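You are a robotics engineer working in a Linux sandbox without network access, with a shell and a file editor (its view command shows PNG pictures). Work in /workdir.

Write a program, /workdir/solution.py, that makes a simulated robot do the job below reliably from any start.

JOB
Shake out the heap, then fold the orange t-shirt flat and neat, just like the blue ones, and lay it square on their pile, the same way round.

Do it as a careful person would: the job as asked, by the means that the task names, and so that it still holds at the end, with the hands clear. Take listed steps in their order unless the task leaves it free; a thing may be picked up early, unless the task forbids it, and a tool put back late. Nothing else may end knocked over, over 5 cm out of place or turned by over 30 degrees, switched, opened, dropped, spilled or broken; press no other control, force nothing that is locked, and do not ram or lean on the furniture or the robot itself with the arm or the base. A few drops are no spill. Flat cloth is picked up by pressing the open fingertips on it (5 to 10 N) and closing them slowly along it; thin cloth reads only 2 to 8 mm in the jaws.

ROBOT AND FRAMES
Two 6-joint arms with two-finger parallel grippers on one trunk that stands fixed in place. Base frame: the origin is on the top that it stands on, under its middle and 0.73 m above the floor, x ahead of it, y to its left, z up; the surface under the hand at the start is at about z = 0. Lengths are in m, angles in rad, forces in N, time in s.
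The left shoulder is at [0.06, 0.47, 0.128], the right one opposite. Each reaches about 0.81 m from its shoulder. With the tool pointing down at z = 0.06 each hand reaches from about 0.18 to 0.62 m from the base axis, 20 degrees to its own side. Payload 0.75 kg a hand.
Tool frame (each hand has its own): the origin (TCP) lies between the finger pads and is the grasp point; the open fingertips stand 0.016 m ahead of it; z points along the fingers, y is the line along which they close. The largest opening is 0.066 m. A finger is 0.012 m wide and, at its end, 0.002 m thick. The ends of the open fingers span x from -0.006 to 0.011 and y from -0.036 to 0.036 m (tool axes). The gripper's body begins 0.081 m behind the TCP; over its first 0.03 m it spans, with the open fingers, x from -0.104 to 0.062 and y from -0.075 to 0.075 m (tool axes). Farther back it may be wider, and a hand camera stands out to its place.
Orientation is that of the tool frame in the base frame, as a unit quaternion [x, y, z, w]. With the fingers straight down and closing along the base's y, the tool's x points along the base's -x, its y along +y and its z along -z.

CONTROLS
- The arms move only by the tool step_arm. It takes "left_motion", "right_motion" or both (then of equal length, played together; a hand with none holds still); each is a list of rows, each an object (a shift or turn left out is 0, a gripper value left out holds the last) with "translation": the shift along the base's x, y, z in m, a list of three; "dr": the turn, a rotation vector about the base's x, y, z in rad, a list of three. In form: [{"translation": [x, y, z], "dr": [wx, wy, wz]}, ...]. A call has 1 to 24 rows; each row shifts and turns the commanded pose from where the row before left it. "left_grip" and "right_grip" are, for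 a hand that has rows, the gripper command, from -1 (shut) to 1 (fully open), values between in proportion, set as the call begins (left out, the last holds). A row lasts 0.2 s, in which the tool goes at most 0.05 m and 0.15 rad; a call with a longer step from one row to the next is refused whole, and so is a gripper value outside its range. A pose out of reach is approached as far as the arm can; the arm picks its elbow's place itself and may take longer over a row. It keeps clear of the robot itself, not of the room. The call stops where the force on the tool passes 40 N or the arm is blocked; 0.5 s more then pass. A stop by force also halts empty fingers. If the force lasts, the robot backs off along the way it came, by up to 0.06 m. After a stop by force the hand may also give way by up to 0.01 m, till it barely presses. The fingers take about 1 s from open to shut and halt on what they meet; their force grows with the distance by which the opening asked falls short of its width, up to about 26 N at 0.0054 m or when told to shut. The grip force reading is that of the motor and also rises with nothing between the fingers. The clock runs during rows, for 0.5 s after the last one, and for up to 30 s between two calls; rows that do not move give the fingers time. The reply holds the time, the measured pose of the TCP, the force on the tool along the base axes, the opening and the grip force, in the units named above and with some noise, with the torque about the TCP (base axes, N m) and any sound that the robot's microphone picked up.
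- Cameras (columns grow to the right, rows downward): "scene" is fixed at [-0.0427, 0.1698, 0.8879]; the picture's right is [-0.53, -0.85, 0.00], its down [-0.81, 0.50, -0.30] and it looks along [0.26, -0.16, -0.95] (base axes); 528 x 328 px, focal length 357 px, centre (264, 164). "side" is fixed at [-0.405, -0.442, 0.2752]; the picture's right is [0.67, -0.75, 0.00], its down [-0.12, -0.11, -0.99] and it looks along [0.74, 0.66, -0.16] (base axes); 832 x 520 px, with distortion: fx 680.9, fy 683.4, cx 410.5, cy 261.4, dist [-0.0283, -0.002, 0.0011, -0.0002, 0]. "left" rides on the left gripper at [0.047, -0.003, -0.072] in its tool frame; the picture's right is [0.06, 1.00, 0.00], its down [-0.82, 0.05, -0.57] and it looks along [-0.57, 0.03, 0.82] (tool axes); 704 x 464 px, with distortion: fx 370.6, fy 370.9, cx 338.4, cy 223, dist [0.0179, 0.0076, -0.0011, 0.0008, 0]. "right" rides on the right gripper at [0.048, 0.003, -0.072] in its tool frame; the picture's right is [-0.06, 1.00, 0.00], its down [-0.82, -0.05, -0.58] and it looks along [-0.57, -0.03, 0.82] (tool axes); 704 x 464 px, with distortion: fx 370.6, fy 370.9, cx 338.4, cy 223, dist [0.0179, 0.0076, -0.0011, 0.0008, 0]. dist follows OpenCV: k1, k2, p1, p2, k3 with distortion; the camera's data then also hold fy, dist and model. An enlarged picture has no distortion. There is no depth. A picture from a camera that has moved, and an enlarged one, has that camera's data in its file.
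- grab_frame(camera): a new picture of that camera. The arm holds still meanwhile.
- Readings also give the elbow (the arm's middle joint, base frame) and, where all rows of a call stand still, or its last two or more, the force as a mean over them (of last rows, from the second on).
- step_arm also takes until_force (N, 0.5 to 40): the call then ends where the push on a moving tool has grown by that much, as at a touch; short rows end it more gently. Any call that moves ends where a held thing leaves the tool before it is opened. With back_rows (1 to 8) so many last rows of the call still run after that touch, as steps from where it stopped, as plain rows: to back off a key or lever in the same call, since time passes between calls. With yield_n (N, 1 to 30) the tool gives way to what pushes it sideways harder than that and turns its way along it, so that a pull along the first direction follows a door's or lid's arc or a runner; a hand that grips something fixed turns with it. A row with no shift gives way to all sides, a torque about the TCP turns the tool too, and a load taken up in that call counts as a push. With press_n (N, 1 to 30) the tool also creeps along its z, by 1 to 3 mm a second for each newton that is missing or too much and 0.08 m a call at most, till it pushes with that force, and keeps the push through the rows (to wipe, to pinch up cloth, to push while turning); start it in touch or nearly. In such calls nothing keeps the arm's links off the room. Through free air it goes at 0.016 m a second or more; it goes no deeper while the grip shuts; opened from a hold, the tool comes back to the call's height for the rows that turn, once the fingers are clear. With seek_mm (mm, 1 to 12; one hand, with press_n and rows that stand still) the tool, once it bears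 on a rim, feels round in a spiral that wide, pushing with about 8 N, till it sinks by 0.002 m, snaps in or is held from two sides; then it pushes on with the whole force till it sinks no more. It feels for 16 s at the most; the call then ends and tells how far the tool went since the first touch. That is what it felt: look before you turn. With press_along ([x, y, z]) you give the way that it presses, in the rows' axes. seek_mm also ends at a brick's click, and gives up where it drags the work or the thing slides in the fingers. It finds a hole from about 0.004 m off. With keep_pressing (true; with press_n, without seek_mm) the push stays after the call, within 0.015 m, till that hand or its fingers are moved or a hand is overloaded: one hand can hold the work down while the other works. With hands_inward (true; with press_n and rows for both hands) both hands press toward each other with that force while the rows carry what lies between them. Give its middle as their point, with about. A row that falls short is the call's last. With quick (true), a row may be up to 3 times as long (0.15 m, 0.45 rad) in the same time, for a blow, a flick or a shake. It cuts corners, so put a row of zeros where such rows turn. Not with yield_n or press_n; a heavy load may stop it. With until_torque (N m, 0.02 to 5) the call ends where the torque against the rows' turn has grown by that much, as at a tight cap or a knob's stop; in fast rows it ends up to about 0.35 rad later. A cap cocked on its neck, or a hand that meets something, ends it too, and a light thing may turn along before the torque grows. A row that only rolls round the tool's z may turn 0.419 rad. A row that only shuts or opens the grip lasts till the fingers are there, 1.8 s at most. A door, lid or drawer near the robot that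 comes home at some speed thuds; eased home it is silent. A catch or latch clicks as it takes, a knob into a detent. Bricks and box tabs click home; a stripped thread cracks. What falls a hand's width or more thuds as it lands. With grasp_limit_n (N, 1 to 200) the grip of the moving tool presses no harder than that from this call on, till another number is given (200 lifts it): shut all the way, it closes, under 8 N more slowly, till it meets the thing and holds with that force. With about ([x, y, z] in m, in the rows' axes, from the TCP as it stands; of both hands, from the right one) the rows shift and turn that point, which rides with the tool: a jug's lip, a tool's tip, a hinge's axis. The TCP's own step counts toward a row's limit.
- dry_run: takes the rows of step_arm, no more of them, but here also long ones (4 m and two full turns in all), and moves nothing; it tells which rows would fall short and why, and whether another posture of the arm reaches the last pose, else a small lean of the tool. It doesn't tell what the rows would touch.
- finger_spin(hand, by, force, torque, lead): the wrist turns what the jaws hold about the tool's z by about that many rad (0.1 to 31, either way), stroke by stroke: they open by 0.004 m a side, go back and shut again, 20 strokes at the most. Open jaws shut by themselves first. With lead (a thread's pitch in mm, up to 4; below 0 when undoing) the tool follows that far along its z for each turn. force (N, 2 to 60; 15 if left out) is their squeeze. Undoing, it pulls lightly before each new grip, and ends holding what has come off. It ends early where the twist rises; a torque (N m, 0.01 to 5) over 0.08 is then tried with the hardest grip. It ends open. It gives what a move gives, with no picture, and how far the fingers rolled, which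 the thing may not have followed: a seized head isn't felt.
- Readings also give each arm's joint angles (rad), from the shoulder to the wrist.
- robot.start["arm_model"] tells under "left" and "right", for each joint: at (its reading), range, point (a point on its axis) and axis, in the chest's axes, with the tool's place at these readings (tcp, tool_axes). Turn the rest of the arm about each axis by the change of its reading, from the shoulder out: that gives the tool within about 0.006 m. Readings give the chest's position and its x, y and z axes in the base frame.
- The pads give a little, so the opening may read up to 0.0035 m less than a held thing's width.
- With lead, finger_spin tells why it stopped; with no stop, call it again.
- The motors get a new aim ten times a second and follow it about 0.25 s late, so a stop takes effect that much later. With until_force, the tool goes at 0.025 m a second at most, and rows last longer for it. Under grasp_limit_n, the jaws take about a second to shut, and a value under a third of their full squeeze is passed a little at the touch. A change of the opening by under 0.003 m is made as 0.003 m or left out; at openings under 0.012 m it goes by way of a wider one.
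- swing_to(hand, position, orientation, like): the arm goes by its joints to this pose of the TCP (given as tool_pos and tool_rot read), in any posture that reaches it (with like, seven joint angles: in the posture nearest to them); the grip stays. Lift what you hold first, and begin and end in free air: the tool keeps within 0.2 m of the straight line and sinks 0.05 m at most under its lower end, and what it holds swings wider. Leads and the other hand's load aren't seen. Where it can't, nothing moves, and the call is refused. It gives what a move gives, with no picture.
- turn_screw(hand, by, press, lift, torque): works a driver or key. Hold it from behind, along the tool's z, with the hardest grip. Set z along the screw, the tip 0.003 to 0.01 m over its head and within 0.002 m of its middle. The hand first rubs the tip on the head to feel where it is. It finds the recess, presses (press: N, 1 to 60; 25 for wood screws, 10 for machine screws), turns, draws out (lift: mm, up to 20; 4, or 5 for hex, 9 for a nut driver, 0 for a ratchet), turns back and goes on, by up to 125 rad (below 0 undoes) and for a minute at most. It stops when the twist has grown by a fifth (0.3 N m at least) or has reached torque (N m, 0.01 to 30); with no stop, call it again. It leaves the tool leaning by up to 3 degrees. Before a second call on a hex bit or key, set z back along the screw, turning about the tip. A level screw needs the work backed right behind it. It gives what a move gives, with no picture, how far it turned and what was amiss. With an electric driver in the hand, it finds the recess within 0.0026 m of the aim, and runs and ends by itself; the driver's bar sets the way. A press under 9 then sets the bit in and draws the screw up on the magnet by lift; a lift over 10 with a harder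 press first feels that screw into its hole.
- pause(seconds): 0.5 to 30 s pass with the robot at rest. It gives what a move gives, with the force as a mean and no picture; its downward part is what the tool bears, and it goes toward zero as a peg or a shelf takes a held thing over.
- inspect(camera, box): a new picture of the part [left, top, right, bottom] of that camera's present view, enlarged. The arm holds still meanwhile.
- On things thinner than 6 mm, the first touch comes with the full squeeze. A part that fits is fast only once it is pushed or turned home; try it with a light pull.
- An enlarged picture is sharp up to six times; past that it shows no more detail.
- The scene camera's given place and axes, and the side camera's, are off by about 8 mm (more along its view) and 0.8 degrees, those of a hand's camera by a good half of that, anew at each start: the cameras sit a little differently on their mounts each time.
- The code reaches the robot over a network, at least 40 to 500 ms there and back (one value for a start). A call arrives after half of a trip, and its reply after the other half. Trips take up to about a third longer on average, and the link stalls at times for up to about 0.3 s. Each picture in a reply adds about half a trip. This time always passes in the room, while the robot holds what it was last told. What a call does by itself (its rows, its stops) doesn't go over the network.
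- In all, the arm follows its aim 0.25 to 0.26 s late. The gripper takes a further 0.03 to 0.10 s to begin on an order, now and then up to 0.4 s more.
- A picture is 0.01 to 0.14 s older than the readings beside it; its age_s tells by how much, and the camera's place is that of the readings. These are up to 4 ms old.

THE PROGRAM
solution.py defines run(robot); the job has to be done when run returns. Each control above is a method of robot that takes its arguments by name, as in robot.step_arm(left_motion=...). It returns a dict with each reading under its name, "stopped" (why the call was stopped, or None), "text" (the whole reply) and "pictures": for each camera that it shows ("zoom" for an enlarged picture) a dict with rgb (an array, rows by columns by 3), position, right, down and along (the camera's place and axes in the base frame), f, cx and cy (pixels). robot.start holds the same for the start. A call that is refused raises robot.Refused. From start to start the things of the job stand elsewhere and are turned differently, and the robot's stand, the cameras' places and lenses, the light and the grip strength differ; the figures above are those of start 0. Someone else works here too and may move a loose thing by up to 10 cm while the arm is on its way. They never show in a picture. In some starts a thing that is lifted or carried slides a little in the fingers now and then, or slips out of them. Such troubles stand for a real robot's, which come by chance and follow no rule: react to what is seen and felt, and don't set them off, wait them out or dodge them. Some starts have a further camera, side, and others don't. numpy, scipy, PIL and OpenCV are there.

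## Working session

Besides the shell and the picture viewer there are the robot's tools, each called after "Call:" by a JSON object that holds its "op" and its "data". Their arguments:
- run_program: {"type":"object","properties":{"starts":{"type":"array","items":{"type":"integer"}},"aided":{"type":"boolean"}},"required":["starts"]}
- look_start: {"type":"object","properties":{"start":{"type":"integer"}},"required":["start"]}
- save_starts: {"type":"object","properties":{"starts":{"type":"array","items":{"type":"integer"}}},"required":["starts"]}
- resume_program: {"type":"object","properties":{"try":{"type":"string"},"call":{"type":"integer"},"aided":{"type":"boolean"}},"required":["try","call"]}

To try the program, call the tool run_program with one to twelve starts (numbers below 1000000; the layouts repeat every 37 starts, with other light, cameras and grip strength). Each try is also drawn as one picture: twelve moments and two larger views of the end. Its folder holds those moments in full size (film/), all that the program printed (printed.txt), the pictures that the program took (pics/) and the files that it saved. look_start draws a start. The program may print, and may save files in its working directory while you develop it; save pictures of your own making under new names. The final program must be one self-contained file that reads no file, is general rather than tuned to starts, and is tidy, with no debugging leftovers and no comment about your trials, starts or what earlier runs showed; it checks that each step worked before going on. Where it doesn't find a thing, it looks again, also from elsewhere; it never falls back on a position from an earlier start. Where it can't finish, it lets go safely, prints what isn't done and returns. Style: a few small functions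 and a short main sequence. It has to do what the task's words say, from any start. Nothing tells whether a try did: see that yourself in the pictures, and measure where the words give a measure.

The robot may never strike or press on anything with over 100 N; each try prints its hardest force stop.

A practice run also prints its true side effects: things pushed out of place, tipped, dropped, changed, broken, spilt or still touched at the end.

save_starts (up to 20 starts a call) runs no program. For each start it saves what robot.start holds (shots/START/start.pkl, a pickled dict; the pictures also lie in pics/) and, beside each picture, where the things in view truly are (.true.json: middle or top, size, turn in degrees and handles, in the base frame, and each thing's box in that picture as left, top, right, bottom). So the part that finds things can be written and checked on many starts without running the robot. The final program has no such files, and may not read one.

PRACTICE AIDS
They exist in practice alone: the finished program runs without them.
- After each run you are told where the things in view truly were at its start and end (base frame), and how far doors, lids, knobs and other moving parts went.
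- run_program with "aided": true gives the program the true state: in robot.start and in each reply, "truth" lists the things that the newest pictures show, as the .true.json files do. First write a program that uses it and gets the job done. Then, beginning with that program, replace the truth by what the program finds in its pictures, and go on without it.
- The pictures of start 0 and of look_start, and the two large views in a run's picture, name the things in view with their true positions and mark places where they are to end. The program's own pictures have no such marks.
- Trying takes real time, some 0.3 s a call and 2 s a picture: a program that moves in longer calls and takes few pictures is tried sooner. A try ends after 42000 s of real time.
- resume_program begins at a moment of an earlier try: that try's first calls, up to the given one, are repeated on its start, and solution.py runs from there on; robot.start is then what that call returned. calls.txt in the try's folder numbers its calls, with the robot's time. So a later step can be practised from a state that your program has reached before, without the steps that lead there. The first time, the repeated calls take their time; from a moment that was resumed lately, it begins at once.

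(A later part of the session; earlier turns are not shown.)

View /workdir/pics/m0.png

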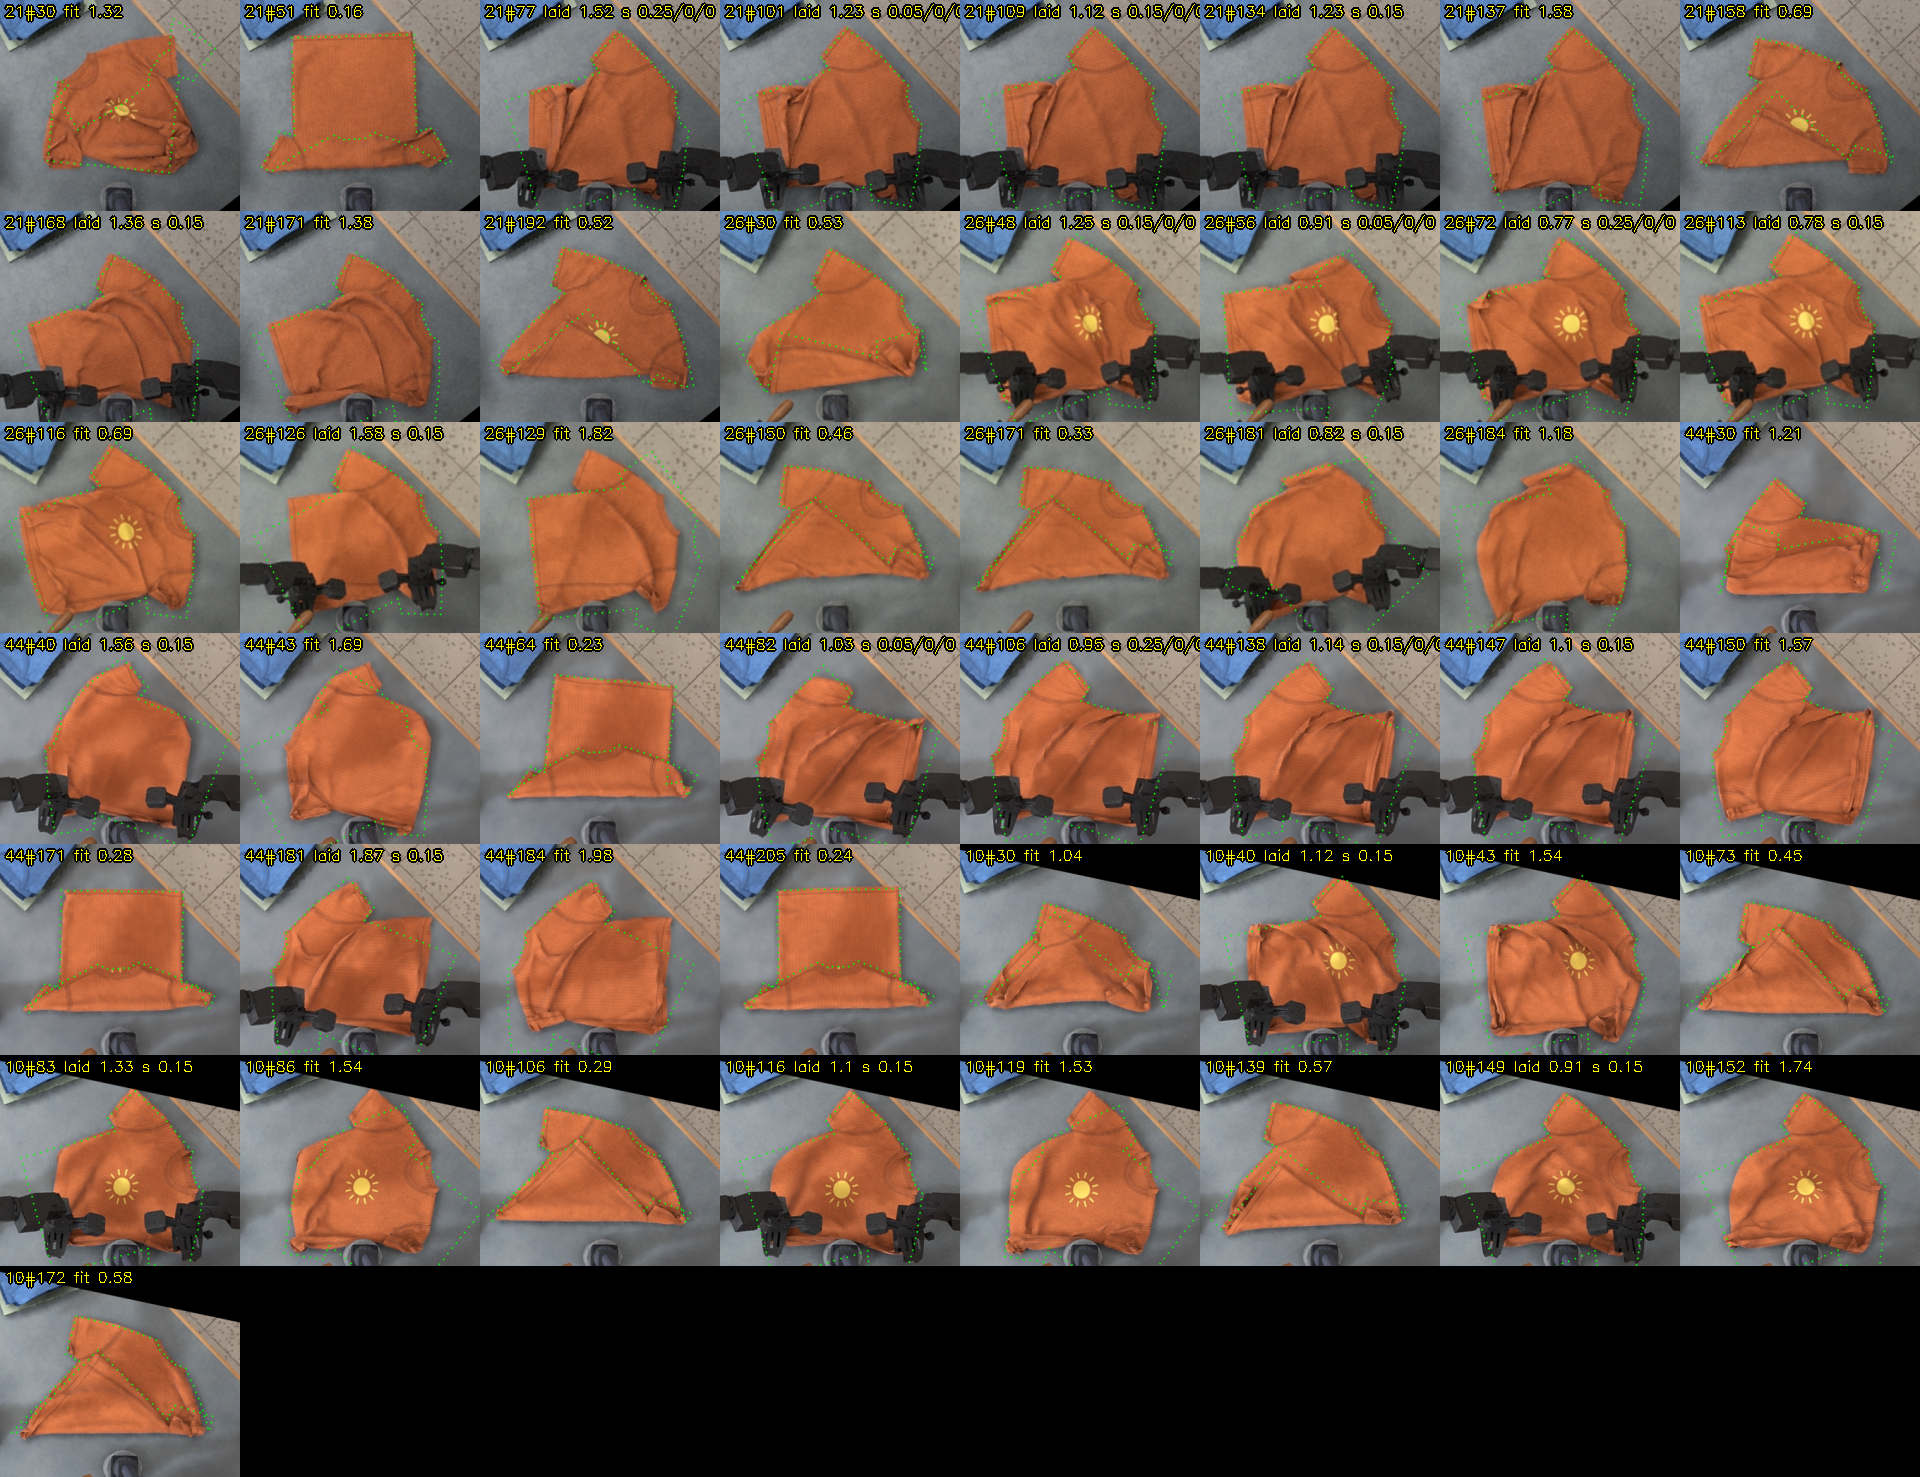

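```bash
cd /workdir && cat > dev/holds.py <<'E'
import sys,json,glob,re; sys.path.insert(0,'/workdir/dev')
from job import *
np.set_printoptions(precision=1,suppress=True,linewidth=200)
rows=[]
for r in sorted(sum([glob.glob('/workdir/runs/'+g) for g in sys.argv[1].split(',')],[])):
    st=None
    for l in open(r+'/log.txt'):
        if 'TRUTH' in l: t=json.loads(l.split('TRUTH')[1])
        m=re.match(r'fit (\[.*?\]) ([\d.]+)',l)
        if m: f=json.loads(m[1]); st=dict(fit=f,c0=float(m[2]),own=np.array(t['own_corners']),pin={},g={},n={},kind='flat' if f[4]>0.3 else 'T' if abs(np.cos(f[3]))<0.35 else 'side' if abs(np.cos(f[3]))>0.93 else 'D')
        if st and 'step_arm' in l:
            for h,p,n,g in re.findall(r' ([LR])(\[.*?\]) F.*? n=(\S+) g=(\S+)',l):
                if {'L':'left','R':'right'}[h]+'_grip=-1.0' in l: st['pin'][h]=np.array(json.loads(p))
                st['g'][h]=float(g); st['n'][h]=int(n); st[h]=np.array(json.loads(p))
            call=l.split()[0]
        m=re.match(r'laid (\[.*?\]) ([\d.]+)',l)
        if m and st:
            f=np.array(json.loads(m[1])); hs='LR' if np.cos(f[2])>0 else 'RL'; own=np.array(t['own_corners'])
            d0=[100*norm(st['own'][2*i:2*i+2,:2]-st['pin'][h][:2],axis=1).min() for i,h in enumerate(hs)]
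            d1=[100*norm(own[2*i:2*i+2]-st[h]+(0,0,0.016),axis=1).min() for i,h in enumerate(hs)]
            rows.append((float(m[2]),'%-12s #%-4s %-4s %s c0 %.2f pinch-corner hem %.1f slv %.1f | laid %.1f %.1f | gap %.1f %.1f n %2d %2d apart %.1f -> %.1f'%(r[14:],call,st['kind'],hs,st['c0'],*d0,*d1,*[1e3*st['g'][h] for h in hs],*[st['n'][h] for h in hs],100*norm(st['pin']['L']-st['pin']['R']),100*norm(st['L']-st['R']))))
            st=None
for c,s in sorted(rows,key=lambda x:(x[1].split()[2],x[0])): print('%.2f'%c,s)
E
python3 dev/holds.py '04[0-3]*'
```

```text
0.08 041_start3   #65   D    LR c0 0.18 pinch-corner hem 3.0 slv 2.8 | laid 2.2 2.6 | gap 2.8 2.2 n 33 33 apart 35.8 -> 35.8
0.10 041_start18  #82   D    RL c0 0.15 pinch-corner hem 1.1 slv 1.4 | laid 2.2 1.2 | gap 2.4 2.6 n 23 23 apart 35.3 -> 36.1
0.11 041_start24  #38   D    LR c0 0.40 pinch-corner hem 1.6 slv 1.9 | laid 1.7 1.4 | gap 3.5 2.7 n  8 34 apart 36.7 -> 36.5
0.17 040_start16  #34   D    RL c0 1.01 pinch-corner hem 4.0 slv 2.3 | laid 2.3 1.3 | gap 2.1 2.3 n 21 21 apart 35.9 -> 36.0
0.17 042_start16  #42   D    RL c0 0.35 pinch-corner hem 3.8 slv 2.6 | laid 1.9 1.5 | gap 1.9 2.7 n 21 21 apart 33.7 -> 34.6
0.18 041_start20  #78   D    LR c0 1.25 pinch-corner hem 1.7 slv 3.1 | laid 1.6 2.3 | gap 4.1 2.0 n  3 24 apart 34.6 -> 36.9
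0.18 043_start43  #48   D    RL c0 0.28 pinch-corner hem 2.3 slv 2.4 | laid 1.8 0.7 | gap 3.2 2.7 n 23 22 apart 32.8 -> 31.1
0.20 042_start10  #42   D    LR c0 0.60 pinch-corner hem 3.3 slv 1.9 | laid 3.3 2.0 | gap 3.5 2.3 n 31 31 apart 32.1 -> 32.9
0.21 043_start49  #111  D    LR c0 0.11 pinch-corner hem 2.2 slv 1.8 | laid 1.7 1.2 | gap 3.0 2.4 n 33 33 apart 34.8 -> 34.1
0.21 043_start5   #84   D    RL c0 0.12 pinch-corner hem 2.1 slv 1.6 | laid 3.4 0.7 | gap 2.0 2.8 n 28 28 apart 31.2 -> 32.8
0.22 041_start0   #119  D    LR c0 0.07 pinch-corner hem 0.8 slv 1.3 | laid 1.0 1.0 | gap 2.5 4.3 n 20  5 apart 36.1 -> 35.6
0.26 042_start11  #51   D    RL c0 0.23 pinch-corner hem 3.3 slv 1.7 | laid 2.9 1.1 | gap 4.9 3.9 n 22  5 apart 31.4 -> 33.2
0.26 042_start5   #86   D    RL c0 0.41 pinch-corner hem 2.0 slv 3.0 | laid 1.6 1.5 | gap 3.9 2.8 n 28 28 apart 33.2 -> 33.1
0.30 040_start2   #34   D    LR c0 0.55 pinch-corner hem 0.9 slv 1.3 | laid 1.2 1.0 | gap 3.5 2.4 n 33 34 apart 36.4 -> 35.7
0.35 041_start18  #311  D    LR c0 0.38 pinch-corner hem 3.3 slv 3.2 | laid 2.9 2.1 | gap 3.1 3.6 n 23  8 apart 33.9 -> 34.9
0.35 041_start24  #187  D    LR c0 0.17 pinch-corner hem 0.8 slv 1.2 | laid 2.1 1.1 | gap 2.5 2.7 n 33 33 apart 35.9 -> 36.0
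0.37 040_start7   #34   D    RL c0 0.33 pinch-corner hem 1.3 slv 3.5 | laid 3.3 2.3 | gap 3.4 3.4 n 34  9 apart 33.1 -> 35.7
0.39 040_start3   #34   D    LR c0 0.64 pinch-corner hem 2.5 slv 2.3 | laid 1.8 2.3 | gap 2.4 2.2 n 33 34 apart 35.3 -> 35.8
0.39 043_start11  #48   D    RL c0 0.37 pinch-corner hem 1.5 slv 2.4 | laid 2.0 1.0 | gap 2.6 4.6 n 33  4 apart 28.7 -> 31.2
0.39 043_start39  #88   D    RL c0 0.87 pinch-corner hem 1.6 slv 1.6 | laid 1.9 1.5 | gap 3.1 3.3 n 20 19 apart 31.2 -> 33.2
0.40 040_start8   #34   D    RL c0 0.41 pinch-corner hem 1.4 slv 2.7 | laid 2.5 2.3 | gap 3.1 2.7 n 33 33 apart 32.0 -> 33.5
0.41 042_start26  #72   D    RL c0 0.80 pinch-corner hem 1.4 slv 2.9 | laid 4.3 1.6 | gap 3.6 2.4 n 28 28 apart 30.2 -> 30.6
0.43 041_start2   #58   D    RL c0 0.44 pinch-corner hem 1.9 slv 4.0 | laid 1.5 2.8 | gap 4.8 3.5 n  4  5 apart 32.3 -> 35.5
0.49 042_start13  #42   D    RL c0 0.37 pinch-corner hem 4.7 slv 1.9 | laid 4.9 2.2 | gap 2.1 2.7 n 33 33 apart 32.6 -> 33.8
0.50 040_start15  #52   D    LR c0 0.29 pinch-corner hem 3.0 slv 2.3 | laid 2.5 1.2 | gap 3.4 2.9 n 33 34 apart 30.6 -> 32.8
0.54 041_start7   #38   D    RL c0 0.16 pinch-corner hem 1.5 slv 3.9 | laid 2.6 2.9 | gap 2.6 2.6 n 33 34 apart 32.2 -> 35.2
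0.55 040_start5   #34   D    RL c0 1.26 pinch-corner hem 35.5 slv 3.4 | laid 39.6 2.8 | gap 2.2 3.4 n 28 28 apart 33.6 -> 34.1
0.57 042_start21  #42   D    RL c0 0.58 pinch-corner hem 1.8 slv 2.8 | laid 0.6 1.4 | gap 4.2 2.3 n 33 33 apart 32.2 -> 33.4
0.59 043_start59  #39   D    RL c0 1.20 pinch-corner hem 1.8 slv 3.5 | laid 1.8 2.4 | gap 7.0 2.8 n  6 32 apart 30.2 -> 32.5
0.61 040_start10  #52   D    RL c0 0.42 pinch-corner hem 3.0 slv 1.9 | laid 3.2 1.3 | gap 3.5 2.5 n 31 31 apart 30.3 -> 33.8
0.61 042_start0   #78   D    LR c0 0.34 pinch-corner hem 1.1 slv 2.7 | laid 0.8 1.3 | gap 2.5 4.0 n 25  7 apart 36.7 -> 36.6
0.70 041_start5   #185  D    LR c0 0.33 pinch-corner hem 1.1 slv 2.6 | laid 2.6 2.3 | gap 2.8 2.2 n 28 28 apart 34.6 -> 34.8
0.76 041_start10  #58   D    RL c0 0.39 pinch-corner hem 1.9 slv 1.9 | laid 2.3 1.1 | gap 2.3 3.2 n 31 11 apart 29.7 -> 32.6
0.81 042_start9   #42   D    LR c0 0.19 pinch-corner hem 3.5 slv 1.6 | laid 2.2 1.7 | gap 2.4 1.9 n 26 26 apart 36.9 -> 36.9
0.82 043_start26  #180  D    RL c0 0.33 pinch-corner hem 12.4 slv 37.9 | laid 30.9 31.7 | gap 1.9 2.9 n 28 28 apart 36.3 -> 29.5
0.83 041_start18  #249  D    LR c0 0.30 pinch-corner hem 2.2 slv 3.0 | laid 2.2 1.4 | gap 3.6 2.9 n 23 23 apart 33.0 -> 34.3
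0.85 042_start0   #118  D    LR c0 0.06 pinch-corner hem 0.6 slv 2.2 | laid 0.5 1.8 | gap 2.5 4.3 n 26  3 apart 35.3 -> 35.4
0.89 041_start15  #82   D    LR c0 0.72 pinch-corner hem 4.3 slv 2.0 | laid 3.2 1.6 | gap 2.2 2.9 n 33 33 apart 34.7 -> 33.7
0.90 043_start26  #39   D    LR c0 0.53 pinch-corner hem 1.5 slv 2.8 | laid 5.3 2.0 | gap 1.9 2.8 n 28 28 apart 33.2 -> 30.3
0.91 043_start10  #148  D    LR c0 0.57 pinch-corner hem 0.7 slv 1.5 | laid 1.2 1.7 | gap 3.0 2.5 n 31 31 apart 36.0 -> 33.4
0.97 040_start6   #34   D    RL c0 0.45 pinch-corner hem 2.4 slv 1.1 | laid 1.7 1.2 | gap 4.4 2.5 n 29 29 apart 33.3 -> 33.6
0.99 041_start16  #38   D    RL c0 0.38 pinch-corner hem 5.2 slv 2.4 | laid 2.6 0.9 | gap 1.3 3.6 n 22  4 apart 33.0 -> 35.5
1.02 040_start22  #75   D    LR c0 0.36 pinch-corner hem 1.9 slv 1.5 | laid 2.6 1.0 | gap 3.6 2.5 n 33 33 apart 32.3 -> 35.4
1.10 043_start10  #115  D    LR c0 0.29 pinch-corner hem 1.1 slv 2.4 | laid 0.9 1.5 | gap 4.4 2.3 n 32 31 apart 31.8 -> 33.1
1.12 043_start10  #39   D    LR c0 1.04 pinch-corner hem 3.7 slv 1.3 | laid 1.1 1.1 | gap 2.3 2.3 n 31 30 apart 29.8 -> 31.1
1.33 043_start10  #82   D    LR c0 0.45 pinch-corner hem 1.8 slv 1.9 | laid 1.4 1.9 | gap 3.7 2.3 n 31 31 apart 30.5 -> 31.9
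1.36 043_start21  #167  D    LR c0 0.69 pinch-corner hem 1.0 slv 1.7 | laid 2.5 0.7 | gap 3.2 2.5 n 33 33 apart 36.9 -> 32.6
1.41 041_start26  #152  D    RL c0 0.34 pinch-corner hem 15.1 slv 36.2 | laid 32.1 31.7 | gap 2.0 2.8 n 28 28 apart 33.8 -> 30.5
2.34 043_start3   #39   D    LR c0 0.92 pinch-corner hem 3.5 slv 2.1 | laid 3.3 1.8 | gap 2.2 3.8 n 33 33 apart 28.1 -> 29.9
0.09 043_start59  #172  T    RL c0 0.47 pinch-corner hem 0.4 slv 1.0 | laid 1.5 1.5 | gap 1.7 2.5 n 31 12 apart 32.5 -> 33.5
0.13 042_start3   #93   T    RL c0 0.32 pinch-corner hem 1.1 slv 2.9 | laid 2.0 1.4 | gap 3.9 2.8 n  7 32 apart 32.8 -> 34.4
0.14 041_start0   #38   T    LR c0 0.48 pinch-corner hem 5.1 slv 1.1 | laid 3.2 2.1 | gap 2.2 2.8 n 22 26 apart 35.5 -> 36.1
0.14 041_start26  #38   T    LR c0 0.69 pinch-corner hem 5.8 slv 5.1 | laid 5.9 5.3 | gap 2.2 3.8 n 28 29 apart 30.1 -> 28.6
0.16 040_start0   #34   T    RL c0 0.23 pinch-corner hem 2.3 slv 1.8 | laid 1.9 0.9 | gap 3.1 2.8 n 26 26 apart 34.1 -> 34.3
0.18 041_start18  #463  T    RL c0 0.64 pinch-corner hem 2.3 slv 3.4 | laid 1.9 2.7 | gap 4.1 3.1 n  5 23 apart 33.9 -> 35.0
0.19 043_start5   #167  T    RL c0 0.16 pinch-corner hem 2.3 slv 3.7 | laid 1.6 1.0 | gap 2.5 2.5 n 26  7 apart 32.9 -> 34.3
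0.31 042_start13  #222  T    LR c0 0.59 pinch-corner hem 2.7 slv 1.1 | laid 1.6 2.3 | gap 2.3 2.9 n 32 33 apart 35.7 -> 32.5
0.42 042_start1   #84   T    RL c0 0.20 pinch-corner hem 3.2 slv 2.3 | laid 2.9 2.0 | gap 2.3 1.6 n 33 33 apart 34.6 -> 33.9
0.50 043_start3   #73   T    RL c0 0.26 pinch-corner hem 2.3 slv 0.8 | laid 1.2 3.1 | gap 1.8 2.9 n 34 33 apart 33.3 -> 32.1
0.57 041_start7   #71   T    LR c0 0.42 pinch-corner hem 4.8 slv 1.1 | laid 2.3 1.6 | gap 2.4 3.1 n 33 33 apart 34.7 -> 36.4
0.58 041_start7   #123  T    LR c0 0.96 pinch-corner hem 1.7 slv 4.2 | laid 1.4 3.3 | gap 2.9 2.4 n 33 33 apart 34.2 -> 36.3
0.58 042_start3   #42   T    RL c0 0.53 pinch-corner hem 2.5 slv 4.1 | laid 2.1 3.4 | gap 3.4 1.9 n  8 32 apart 33.2 -> 30.0
0.72 041_start5   #139  T    LR c0 0.34 pinch-corner hem 2.9 slv 3.6 | laid 1.4 3.4 | gap 2.2 4.8 n 28 28 apart 31.3 -> 34.3
0.77 042_start0   #42   T    LR c0 0.37 pinch-corner hem 7.2 slv 1.7 | laid 4.0 1.6 | gap 3.1 2.5 n 26 26 apart 26.3 -> 29.6
1.03 042_start1   #48   T    RL c0 0.19 pinch-corner hem 2.8 slv 1.1 | laid 3.1 1.3 | gap 2.1 1.6 n 33 33 apart 34.2 -> 35.0
1.17 043_start44  #73   T    RL c0 0.23 pinch-corner hem 2.5 slv 1.4 | laid 2.2 0.4 | gap 2.3 1.7 n  6 32 apart 35.5 -> 35.3
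1.24 043_start49  #75   T    LR c0 0.33 pinch-corner hem 4.4 slv 0.9 | laid 3.6 1.3 | gap 1.1 3.5 n 33 33 apart 28.6 -> 27.9
1.51 040_start1   #39   T    RL c0 0.14 pinch-corner hem 3.1 slv 1.7 | laid 1.6 2.2 | gap 3.2 1.6 n 33 33 apart 31.2 -> 33.9
1.55 040_start22  #34   T    LR c0 1.19 pinch-corner hem 1.5 slv 1.2 | laid 3.4 2.2 | gap 3.2 3.0 n 10 32 apart 31.8 -> 32.9
1.57 043_start21  #60   T    LR c0 0.16 pinch-corner hem 2.8 slv 2.6 | laid 1.3 2.2 | gap 2.1 2.7 n 33 33 apart 35.1 -> 33.8
1.62 040_start8   #97   T    RL c0 1.01 pinch-corner hem 2.1 slv 2.2 | laid 1.8 2.1 | gap 4.1 2.8 n  6 33 apart 32.5 -> 34.5
1.62 043_start39  #135  T    LR c0 0.13 pinch-corner hem 1.7 slv 1.5 | laid 1.3 1.8 | gap 1.5 3.5 n 20 20 apart 30.3 -> 32.0
1.64 040_start7   #74   T    RL c0 0.23 pinch-corner hem 2.1 slv 2.8 | laid 1.7 2.5 | gap 3.8 1.9 n  9 11 apart 34.2 -> 35.1
1.87 043_start44  #180  T    RL c0 0.28 pinch-corner hem 2.3 slv 2.2 | laid 1.9 1.0 | gap 2.0 1.7 n  4 32 apart 34.4 -> 34.9
2.54 040_start1   #100  T    RL c0 0.61 pinch-corner hem 14.4 slv 38.6 | laid 35.4 34.2 | gap 2.5 2.3 n 32 33 apart 37.3 -> 35.4
0.05 040_start15  #93   flat LR c0 0.79 pinch-corner hem 1.9 slv 9.6 | laid 2.2 7.1 | gap 2.2 2.2 n 33 31 apart 34.5 -> 40.1
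0.07 041_start18  #343  flat LR c0 0.24 pinch-corner hem 2.5 slv 2.0 | laid 1.7 1.7 | gap 3.6 2.9 n 23 23 apart 34.0 -> 34.2
0.08 040_start3   #77   flat LR c0 0.23 pinch-corner hem 2.4 slv 2.0 | laid 2.4 0.9 | gap 2.1 1.7 n 33 33 apart 35.8 -> 36.4
0.08 041_start26  #72   flat LR c0 0.50 pinch-corner hem 3.3 slv 6.1 | laid 2.7 6.1 | gap 2.8 2.6 n 28 28 apart 32.9 -> 32.5
0.09 041_start3   #78   flat LR c0 0.08 pinch-corner hem 3.3 slv 1.7 | laid 2.6 2.4 | gap 2.2 1.4 n 33 32 apart 35.7 -> 35.3
0.10 042_start26  #105  flat RL c0 0.78 pinch-corner hem 3.7 slv 0.7 | laid 2.6 2.4 | gap 4.1 3.0 n  5 28 apart 28.7 -> 32.0
0.10 043_start5   #183  flat RL c0 0.27 pinch-corner hem 0.5 slv 2.5 | laid 1.2 0.7 | gap 2.2 4.8 n 28  3 apart 35.4 -> 34.9
0.12 040_start15  #113  flat LR c0 0.76 pinch-corner hem 3.0 slv 5.8 | laid 3.0 4.0 | gap 2.2 2.4 n 33 33 apart 36.3 -> 37.1
0.12 040_start8   #77   flat RL c0 1.34 pinch-corner hem 2.1 slv 0.8 | laid 2.1 0.8 | gap 2.2 3.8 n 33  9 apart 34.8 -> 34.6
0.13 041_start7   #97   flat LR c0 0.50 pinch-corner hem 2.4 slv 2.6 | laid 2.0 2.2 | gap 3.8 3.4 n  4 34 apart 35.4 -> 35.7
0.14 041_start18  #98   flat RL c0 0.38 pinch-corner hem 2.2 slv 2.1 | laid 1.3 1.1 | gap 2.6 4.4 n 23  2 apart 36.2 -> 35.5
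0.14 043_start5   #100  flat RL c0 1.16 pinch-corner hem 5.8 slv 1.6 | laid 3.7 0.8 | gap 1.4 3.1 n 28 28 apart 31.4 -> 32.7
0.16 041_start18  #327  flat LR c0 0.31 pinch-corner hem 2.8 slv 2.2 | laid 2.2 1.7 | gap 2.4 3.6 n 23  6 apart 34.9 -> 35.2
0.16 041_start24  #54   flat LR c0 0.11 pinch-corner hem 2.3 slv 1.4 | laid 1.8 1.3 | gap 2.2 2.2 n 33 24 apart 36.6 -> 36.2
0.16 042_start5   #104  flat RL c0 0.40 pinch-corner hem 1.8 slv 2.0 | laid 1.8 2.0 | gap 2.5 2.2 n 28 28 apart 34.3 -> 33.8
0.19 042_start1   #99   flat RL c0 0.37 pinch-corner hem 2.2 slv 4.3 | laid 1.8 3.1 | gap 2.3 3.0 n 33 33 apart 33.4 -> 34.7
0.21 042_start10  #60   flat LR c0 0.21 pinch-corner hem 2.3 slv 2.2 | laid 1.8 0.8 | gap 2.3 2.1 n 31 30 apart 35.7 -> 33.8
0.21 043_start59  #185  flat RL c0 0.08 pinch-corner hem 3.4 slv 1.9 | laid 2.8 1.3 | gap 2.2 3.9 n 32 27 apart 34.5 -> 34.9
0.30 042_start9   #99   flat LR c0 1.23 pinch-corner hem 0.8 slv 17.6 | laid 0.7 13.7 | gap 3.4 1.9 n 26 26 apart 37.0 -> 34.9
0.36 041_start2   #71   flat RL c0 1.26 pinch-corner hem 1.1 slv 2.8 | laid 1.3 2.4 | gap 4.0 3.1 n  7 33 apart 34.0 -> 36.1
0.37 042_start4   #63   flat LR c0 0.78 pinch-corner hem 1.2 slv 2.1 | laid 2.1 2.0 | gap 2.6 2.9 n 26 25 apart 35.0 -> 33.3
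0.41 041_start15  #114  flat LR c0 0.19 pinch-corner hem 2.7 slv 2.6 | laid 2.0 2.1 | gap 2.7 2.9 n 33 33 apart 34.7 -> 35.3
0.41 041_start7   #136  flat LR c0 0.59 pinch-corner hem 2.2 slv 1.9 | laid 2.1 1.7 | gap 4.3 2.9 n  4 30 apart 35.0 -> 35.2
0.44 043_start39  #101  flat RL c0 0.78 pinch-corner hem 5.5 slv 2.4 | laid 5.2 2.3 | gap 3.3 2.2 n 20 20 apart 29.2 -> 31.0
0.45 041_start26  #51   flat LR c0 0.19 pinch-corner hem 3.3 slv 3.6 | laid 3.6 4.1 | gap 2.0 2.5 n 24 28 apart 32.3 -> 32.9
0.45 042_start13  #57   flat RL c0 0.67 pinch-corner hem 1.3 slv 2.4 | laid 1.5 2.3 | gap 2.9 2.3 n 33 34 apart 34.2 -> 33.5
0.47 040_start7   #94   flat RL c0 0.10 pinch-corner hem 2.7 slv 1.9 | laid 1.6 1.3 | gap 2.4 2.4 n 33 32 apart 34.6 -> 35.5
0.53 041_start15  #98   flat LR c0 1.50 pinch-corner hem 5.4 slv 2.1 | laid 5.1 1.8 | gap 2.2 3.2 n 33 33 apart 31.5 -> 34.7
0.54 041_start26  #106  flat LR c0 1.39 pinch-corner hem 3.4 slv 1.9 | laid 3.6 0.9 | gap 4.0 2.2 n 28 28 apart 28.9 -> 31.0
0.57 041_start0   #51   flat LR c0 0.12 pinch-corner hem 2.2 slv 2.1 | laid 1.5 0.8 | gap 2.5 3.1 n 26 26 apart 34.5 -> 33.8
0.58 041_start16  #93   flat RL c0 1.43 pinch-corner hem 4.0 slv 1.2 | laid 3.4 0.9 | gap 3.8 4.2 n 21 21 apart 29.8 -> 33.0
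0.60 041_start16  #106  flat RL c0 1.69 pinch-corner hem 2.5 slv 2.9 | laid 1.4 1.2 | gap 2.1 2.9 n 21 21 apart 32.2 -> 35.3
0.64 042_start3   #108  flat RL c0 0.14 pinch-corner hem 0.6 slv 1.8 | laid 1.3 1.2 | gap 1.9 3.1 n 33 32 apart 35.1 -> 34.9
0.65 041_start0   #72   flat LR c0 0.77 pinch-corner hem 1.8 slv 1.6 | laid 1.0 1.3 | gap 4.3 3.1 n  8 26 apart 33.6 -> 35.0
0.65 041_start7   #84   flat LR c0 0.21 pinch-corner hem 1.7 slv 2.0 | laid 0.8 1.1 | gap 2.6 3.1 n 33 33 apart 36.2 -> 34.9
0.66 042_start21  #102  flat RL c0 1.20 pinch-corner hem 2.1 slv 2.0 | laid 0.2 2.2 | gap 2.1 2.3 n 33 33 apart 31.1 -> 33.7
0.66 042_start9   #72   flat LR c0 1.07 pinch-corner hem 1.1 slv 1.2 | laid 1.4 1.4 | gap 3.4 2.8 n 26 26 apart 35.2 -> 36.5
0.74 041_start16  #59   flat RL c0 1.08 pinch-corner hem 3.3 slv 0.4 | laid 2.1 1.2 | gap 2.7 4.2 n 21 21 apart 31.7 -> 34.9
0.76 042_start21  #57   flat RL c0 0.81 pinch-corner hem 1.3 slv 1.9 | laid 1.7 2.2 | gap 2.5 2.3 n 33 32 apart 35.0 -> 36.1
0.77 040_start16  #77   flat RL c0 0.52 pinch-corner hem 1.4 slv 2.9 | laid 0.9 2.4 | gap 2.9 2.1 n 21 16 apart 33.2 -> 35.7
0.78 040_start0   #58   flat RL c0 1.29 pinch-corner hem 2.6 slv 0.8 | laid 2.2 0.9 | gap 3.1 4.7 n 26 26 apart 34.2 -> 34.5
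0.81 041_start26  #85   flat LR c0 0.12 pinch-corner hem 3.2 slv 2.9 | laid 3.5 3.1 | gap 3.2 2.8 n 28 28 apart 33.1 -> 32.3
0.83 041_start16  #72   flat RL c0 1.27 pinch-corner hem 4.4 slv 2.6 | laid 3.6 2.3 | gap 2.9 2.3 n 21 20 apart 31.9 -> 35.1
0.84 041_start10  #71   flat RL c0 1.34 pinch-corner hem 0.6 slv 2.5 | laid 1.0 1.4 | gap 2.5 3.9 n 31  5 apart 35.0 -> 35.2
0.87 043_start59  #52   flat RL c0 1.18 pinch-corner hem 2.1 slv 1.9 | laid 2.4 0.9 | gap 3.1 2.8 n  7 30 apart 34.8 -> 34.7
0.88 040_start10  #75   flat RL c0 0.72 pinch-corner hem 1.6 slv 1.7 | laid 0.9 1.6 | gap 2.1 3.2 n 26 31 apart 33.7 -> 35.9
0.88 042_start9   #57   flat LR c0 0.60 pinch-corner hem 2.5 slv 8.7 | laid 0.7 4.3 | gap 3.2 1.8 n 24 26 apart 37.0 -> 36.4
0.91 042_start9   #114  flat LR c0 0.90 pinch-corner hem 3.1 slv 0.9 | laid 2.8 1.4 | gap 2.3 1.7 n 26 26 apart 35.7 -> 35.5
0.93 040_start6   #77   flat RL c0 1.05 pinch-corner hem 3.8 slv 7.4 | laid 1.9 5.8 | gap 2.3 1.9 n 29 27 apart 32.2 -> 34.3
0.98 042_start21  #142  flat RL c0 1.11 pinch-corner hem 3.3 slv 6.1 | laid 3.5 4.7 | gap 1.7 2.5 n 32 34 apart 33.0 -> 36.6
0.99 042_start21  #72   flat RL c0 0.76 pinch-corner hem 1.4 slv 1.3 | laid 1.7 1.2 | gap 2.3 2.9 n 33 33 apart 31.8 -> 34.9
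1.15 043_start3   #86   flat RL c0 0.60 pinch-corner hem 1.9 slv 2.5 | laid 1.4 2.4 | gap 2.2 3.8 n 33  5 apart 35.0 -> 34.3
1.18 043_start59  #138  flat RL c0 0.50 pinch-corner hem 6.0 slv 2.7 | laid 5.4 2.7 | gap 2.2 2.8 n 31 31 apart 32.4 -> 34.2
1.21 042_start21  #87   flat RL c0 1.21 pinch-corner hem 2.3 slv 3.9 | laid 3.3 4.4 | gap 1.9 2.1 n 33 33 apart 32.3 -> 34.7
1.22 042_start3   #57   flat RL c0 0.80 pinch-corner hem 5.8 slv 1.7 | laid 6.6 0.4 | gap 1.7 2.3 n 32 33 apart 30.5 -> 31.7
1.24 040_start2   #77   flat LR c0 0.48 pinch-corner hem 1.0 slv 2.1 | laid 1.2 1.7 | gap 3.1 2.2 n 34 33 apart 35.8 -> 35.8
1.25 041_start26  #119  flat LR c0 1.51 pinch-corner hem 7.3 slv 2.4 | laid 10.8 2.0 | gap 1.9 2.2 n 28 28 apart 30.6 -> 31.3
1.26 041_start0   #85   flat LR c0 0.70 pinch-corner hem 2.9 slv 2.2 | laid 3.0 2.1 | gap 2.2 1.9 n 26 26 apart 32.8 -> 34.5
1.29 040_start6   #57   flat RL c0 1.66 pinch-corner hem 6.3 slv 7.7 | laid 5.9 7.6 | gap 2.3 3.0 n 29 29 apart 31.8 -> 34.1
1.35 041_start16  #127  flat RL c0 0.53 pinch-corner hem 2.4 slv 0.3 | laid 2.7 0.8 | gap 2.5 3.8 n 21 21 apart 36.1 -> 35.6
1.37 040_start2   #57   flat LR c0 1.07 pinch-corner hem 1.6 slv 5.3 | laid 1.6 5.4 | gap 2.9 4.0 n 34 33 apart 34.8 -> 35.6
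1.41 041_start18  #265  flat LR c0 1.50 pinch-corner hem 5.7 slv 2.5 | laid 7.1 2.3 | gap 2.6 2.9 n 23 24 apart 29.2 -> 33.7
1.42 042_start9   #129  flat LR c0 0.86 pinch-corner hem 2.8 slv 6.0 | laid 1.5 4.8 | gap 2.9 1.7 n 26 26 apart 35.8 -> 34.6
1.46 040_start3   #97   flat LR c0 0.36 pinch-corner hem 3.0 slv 1.8 | laid 2.5 1.0 | gap 2.2 1.8 n 33 33 apart 36.3 -> 36.0
1.51 040_start0   #78   flat RL c0 0.14 pinch-corner hem 2.0 slv 2.4 | laid 1.7 2.3 | gap 2.2 2.8 n 26 26 apart 33.2 -> 34.2
1.51 041_start16  #140  flat RL c0 1.70 pinch-corner hem 3.2 slv 0.6 | laid 2.0 0.6 | gap 3.2 4.2 n 21 22 apart 28.3 -> 33.0
1.51 042_start3   #127  flat RL c0 0.72 pinch-corner hem 6.3 slv 0.4 | laid 3.1 0.6 | gap 2.1 3.0 n 33 33 apart 34.5 -> 36.4
1.58 043_start26  #125  flat LR c0 0.69 pinch-corner hem 3.6 slv 2.8 | laid 8.2 2.2 | gap 1.8 2.8 n 28 28 apart 30.0 -> 29.7
1.66 040_start16  #57   flat RL c0 1.28 pinch-corner hem 1.8 slv 5.6 | laid 1.2 3.4 | gap 4.2 4.2 n 21 21 apart 34.3 -> 36.1
1.66 040_start8   #57   flat RL c0 1.36 pinch-corner hem 1.8 slv 1.4 | laid 2.0 2.3 | gap 2.4 2.8 n 33 33 apart 32.9 -> 34.7
1.80 041_start7   #110  flat LR c0 0.11 pinch-corner hem 2.1 slv 2.6 | laid 1.3 1.6 | gap 2.9 2.4 n 34  5 apart 35.6 -> 35.8
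1.82 040_start3   #57   flat LR c0 0.58 pinch-corner hem 3.7 slv 4.2 | laid 3.5 3.0 | gap 2.1 2.8 n 32 33 apart 33.8 -> 35.5
0.50 042_start26  #90   side RL c0 1.16 pinch-corner hem 5.3 slv 3.1 | laid 5.2 1.3 | gap 3.4 3.4 n 28  5 apart 29.1 -> 30.8
0.76 042_start4   #45   side LR c0 0.53 pinch-corner hem 1.5 slv 3.2 | laid 1.5 1.6 | gap 3.5 3.2 n  4  2 apart 35.7 -> 34.8
0.93 043_start5   #121  side RL c0 0.78 pinch-corner hem 5.3 slv 1.8 | laid 3.1 1.3 | gap 1.7 2.8 n 28 28 apart 31.7 -> 33.5
0.98 042_start21  #127  side RL c0 0.60 pinch-corner hem 3.4 slv 2.2 | laid 2.3 0.8 | gap 2.3 2.1 n 33 33 apart 33.3 -> 35.5
1.56 043_start44  #39   side RL c0 1.21 pinch-corner hem 3.0 slv 1.7 | laid 3.6 0.6 | gap 3.0 2.0 n 33 33 apart 33.0 -> 34.4
```

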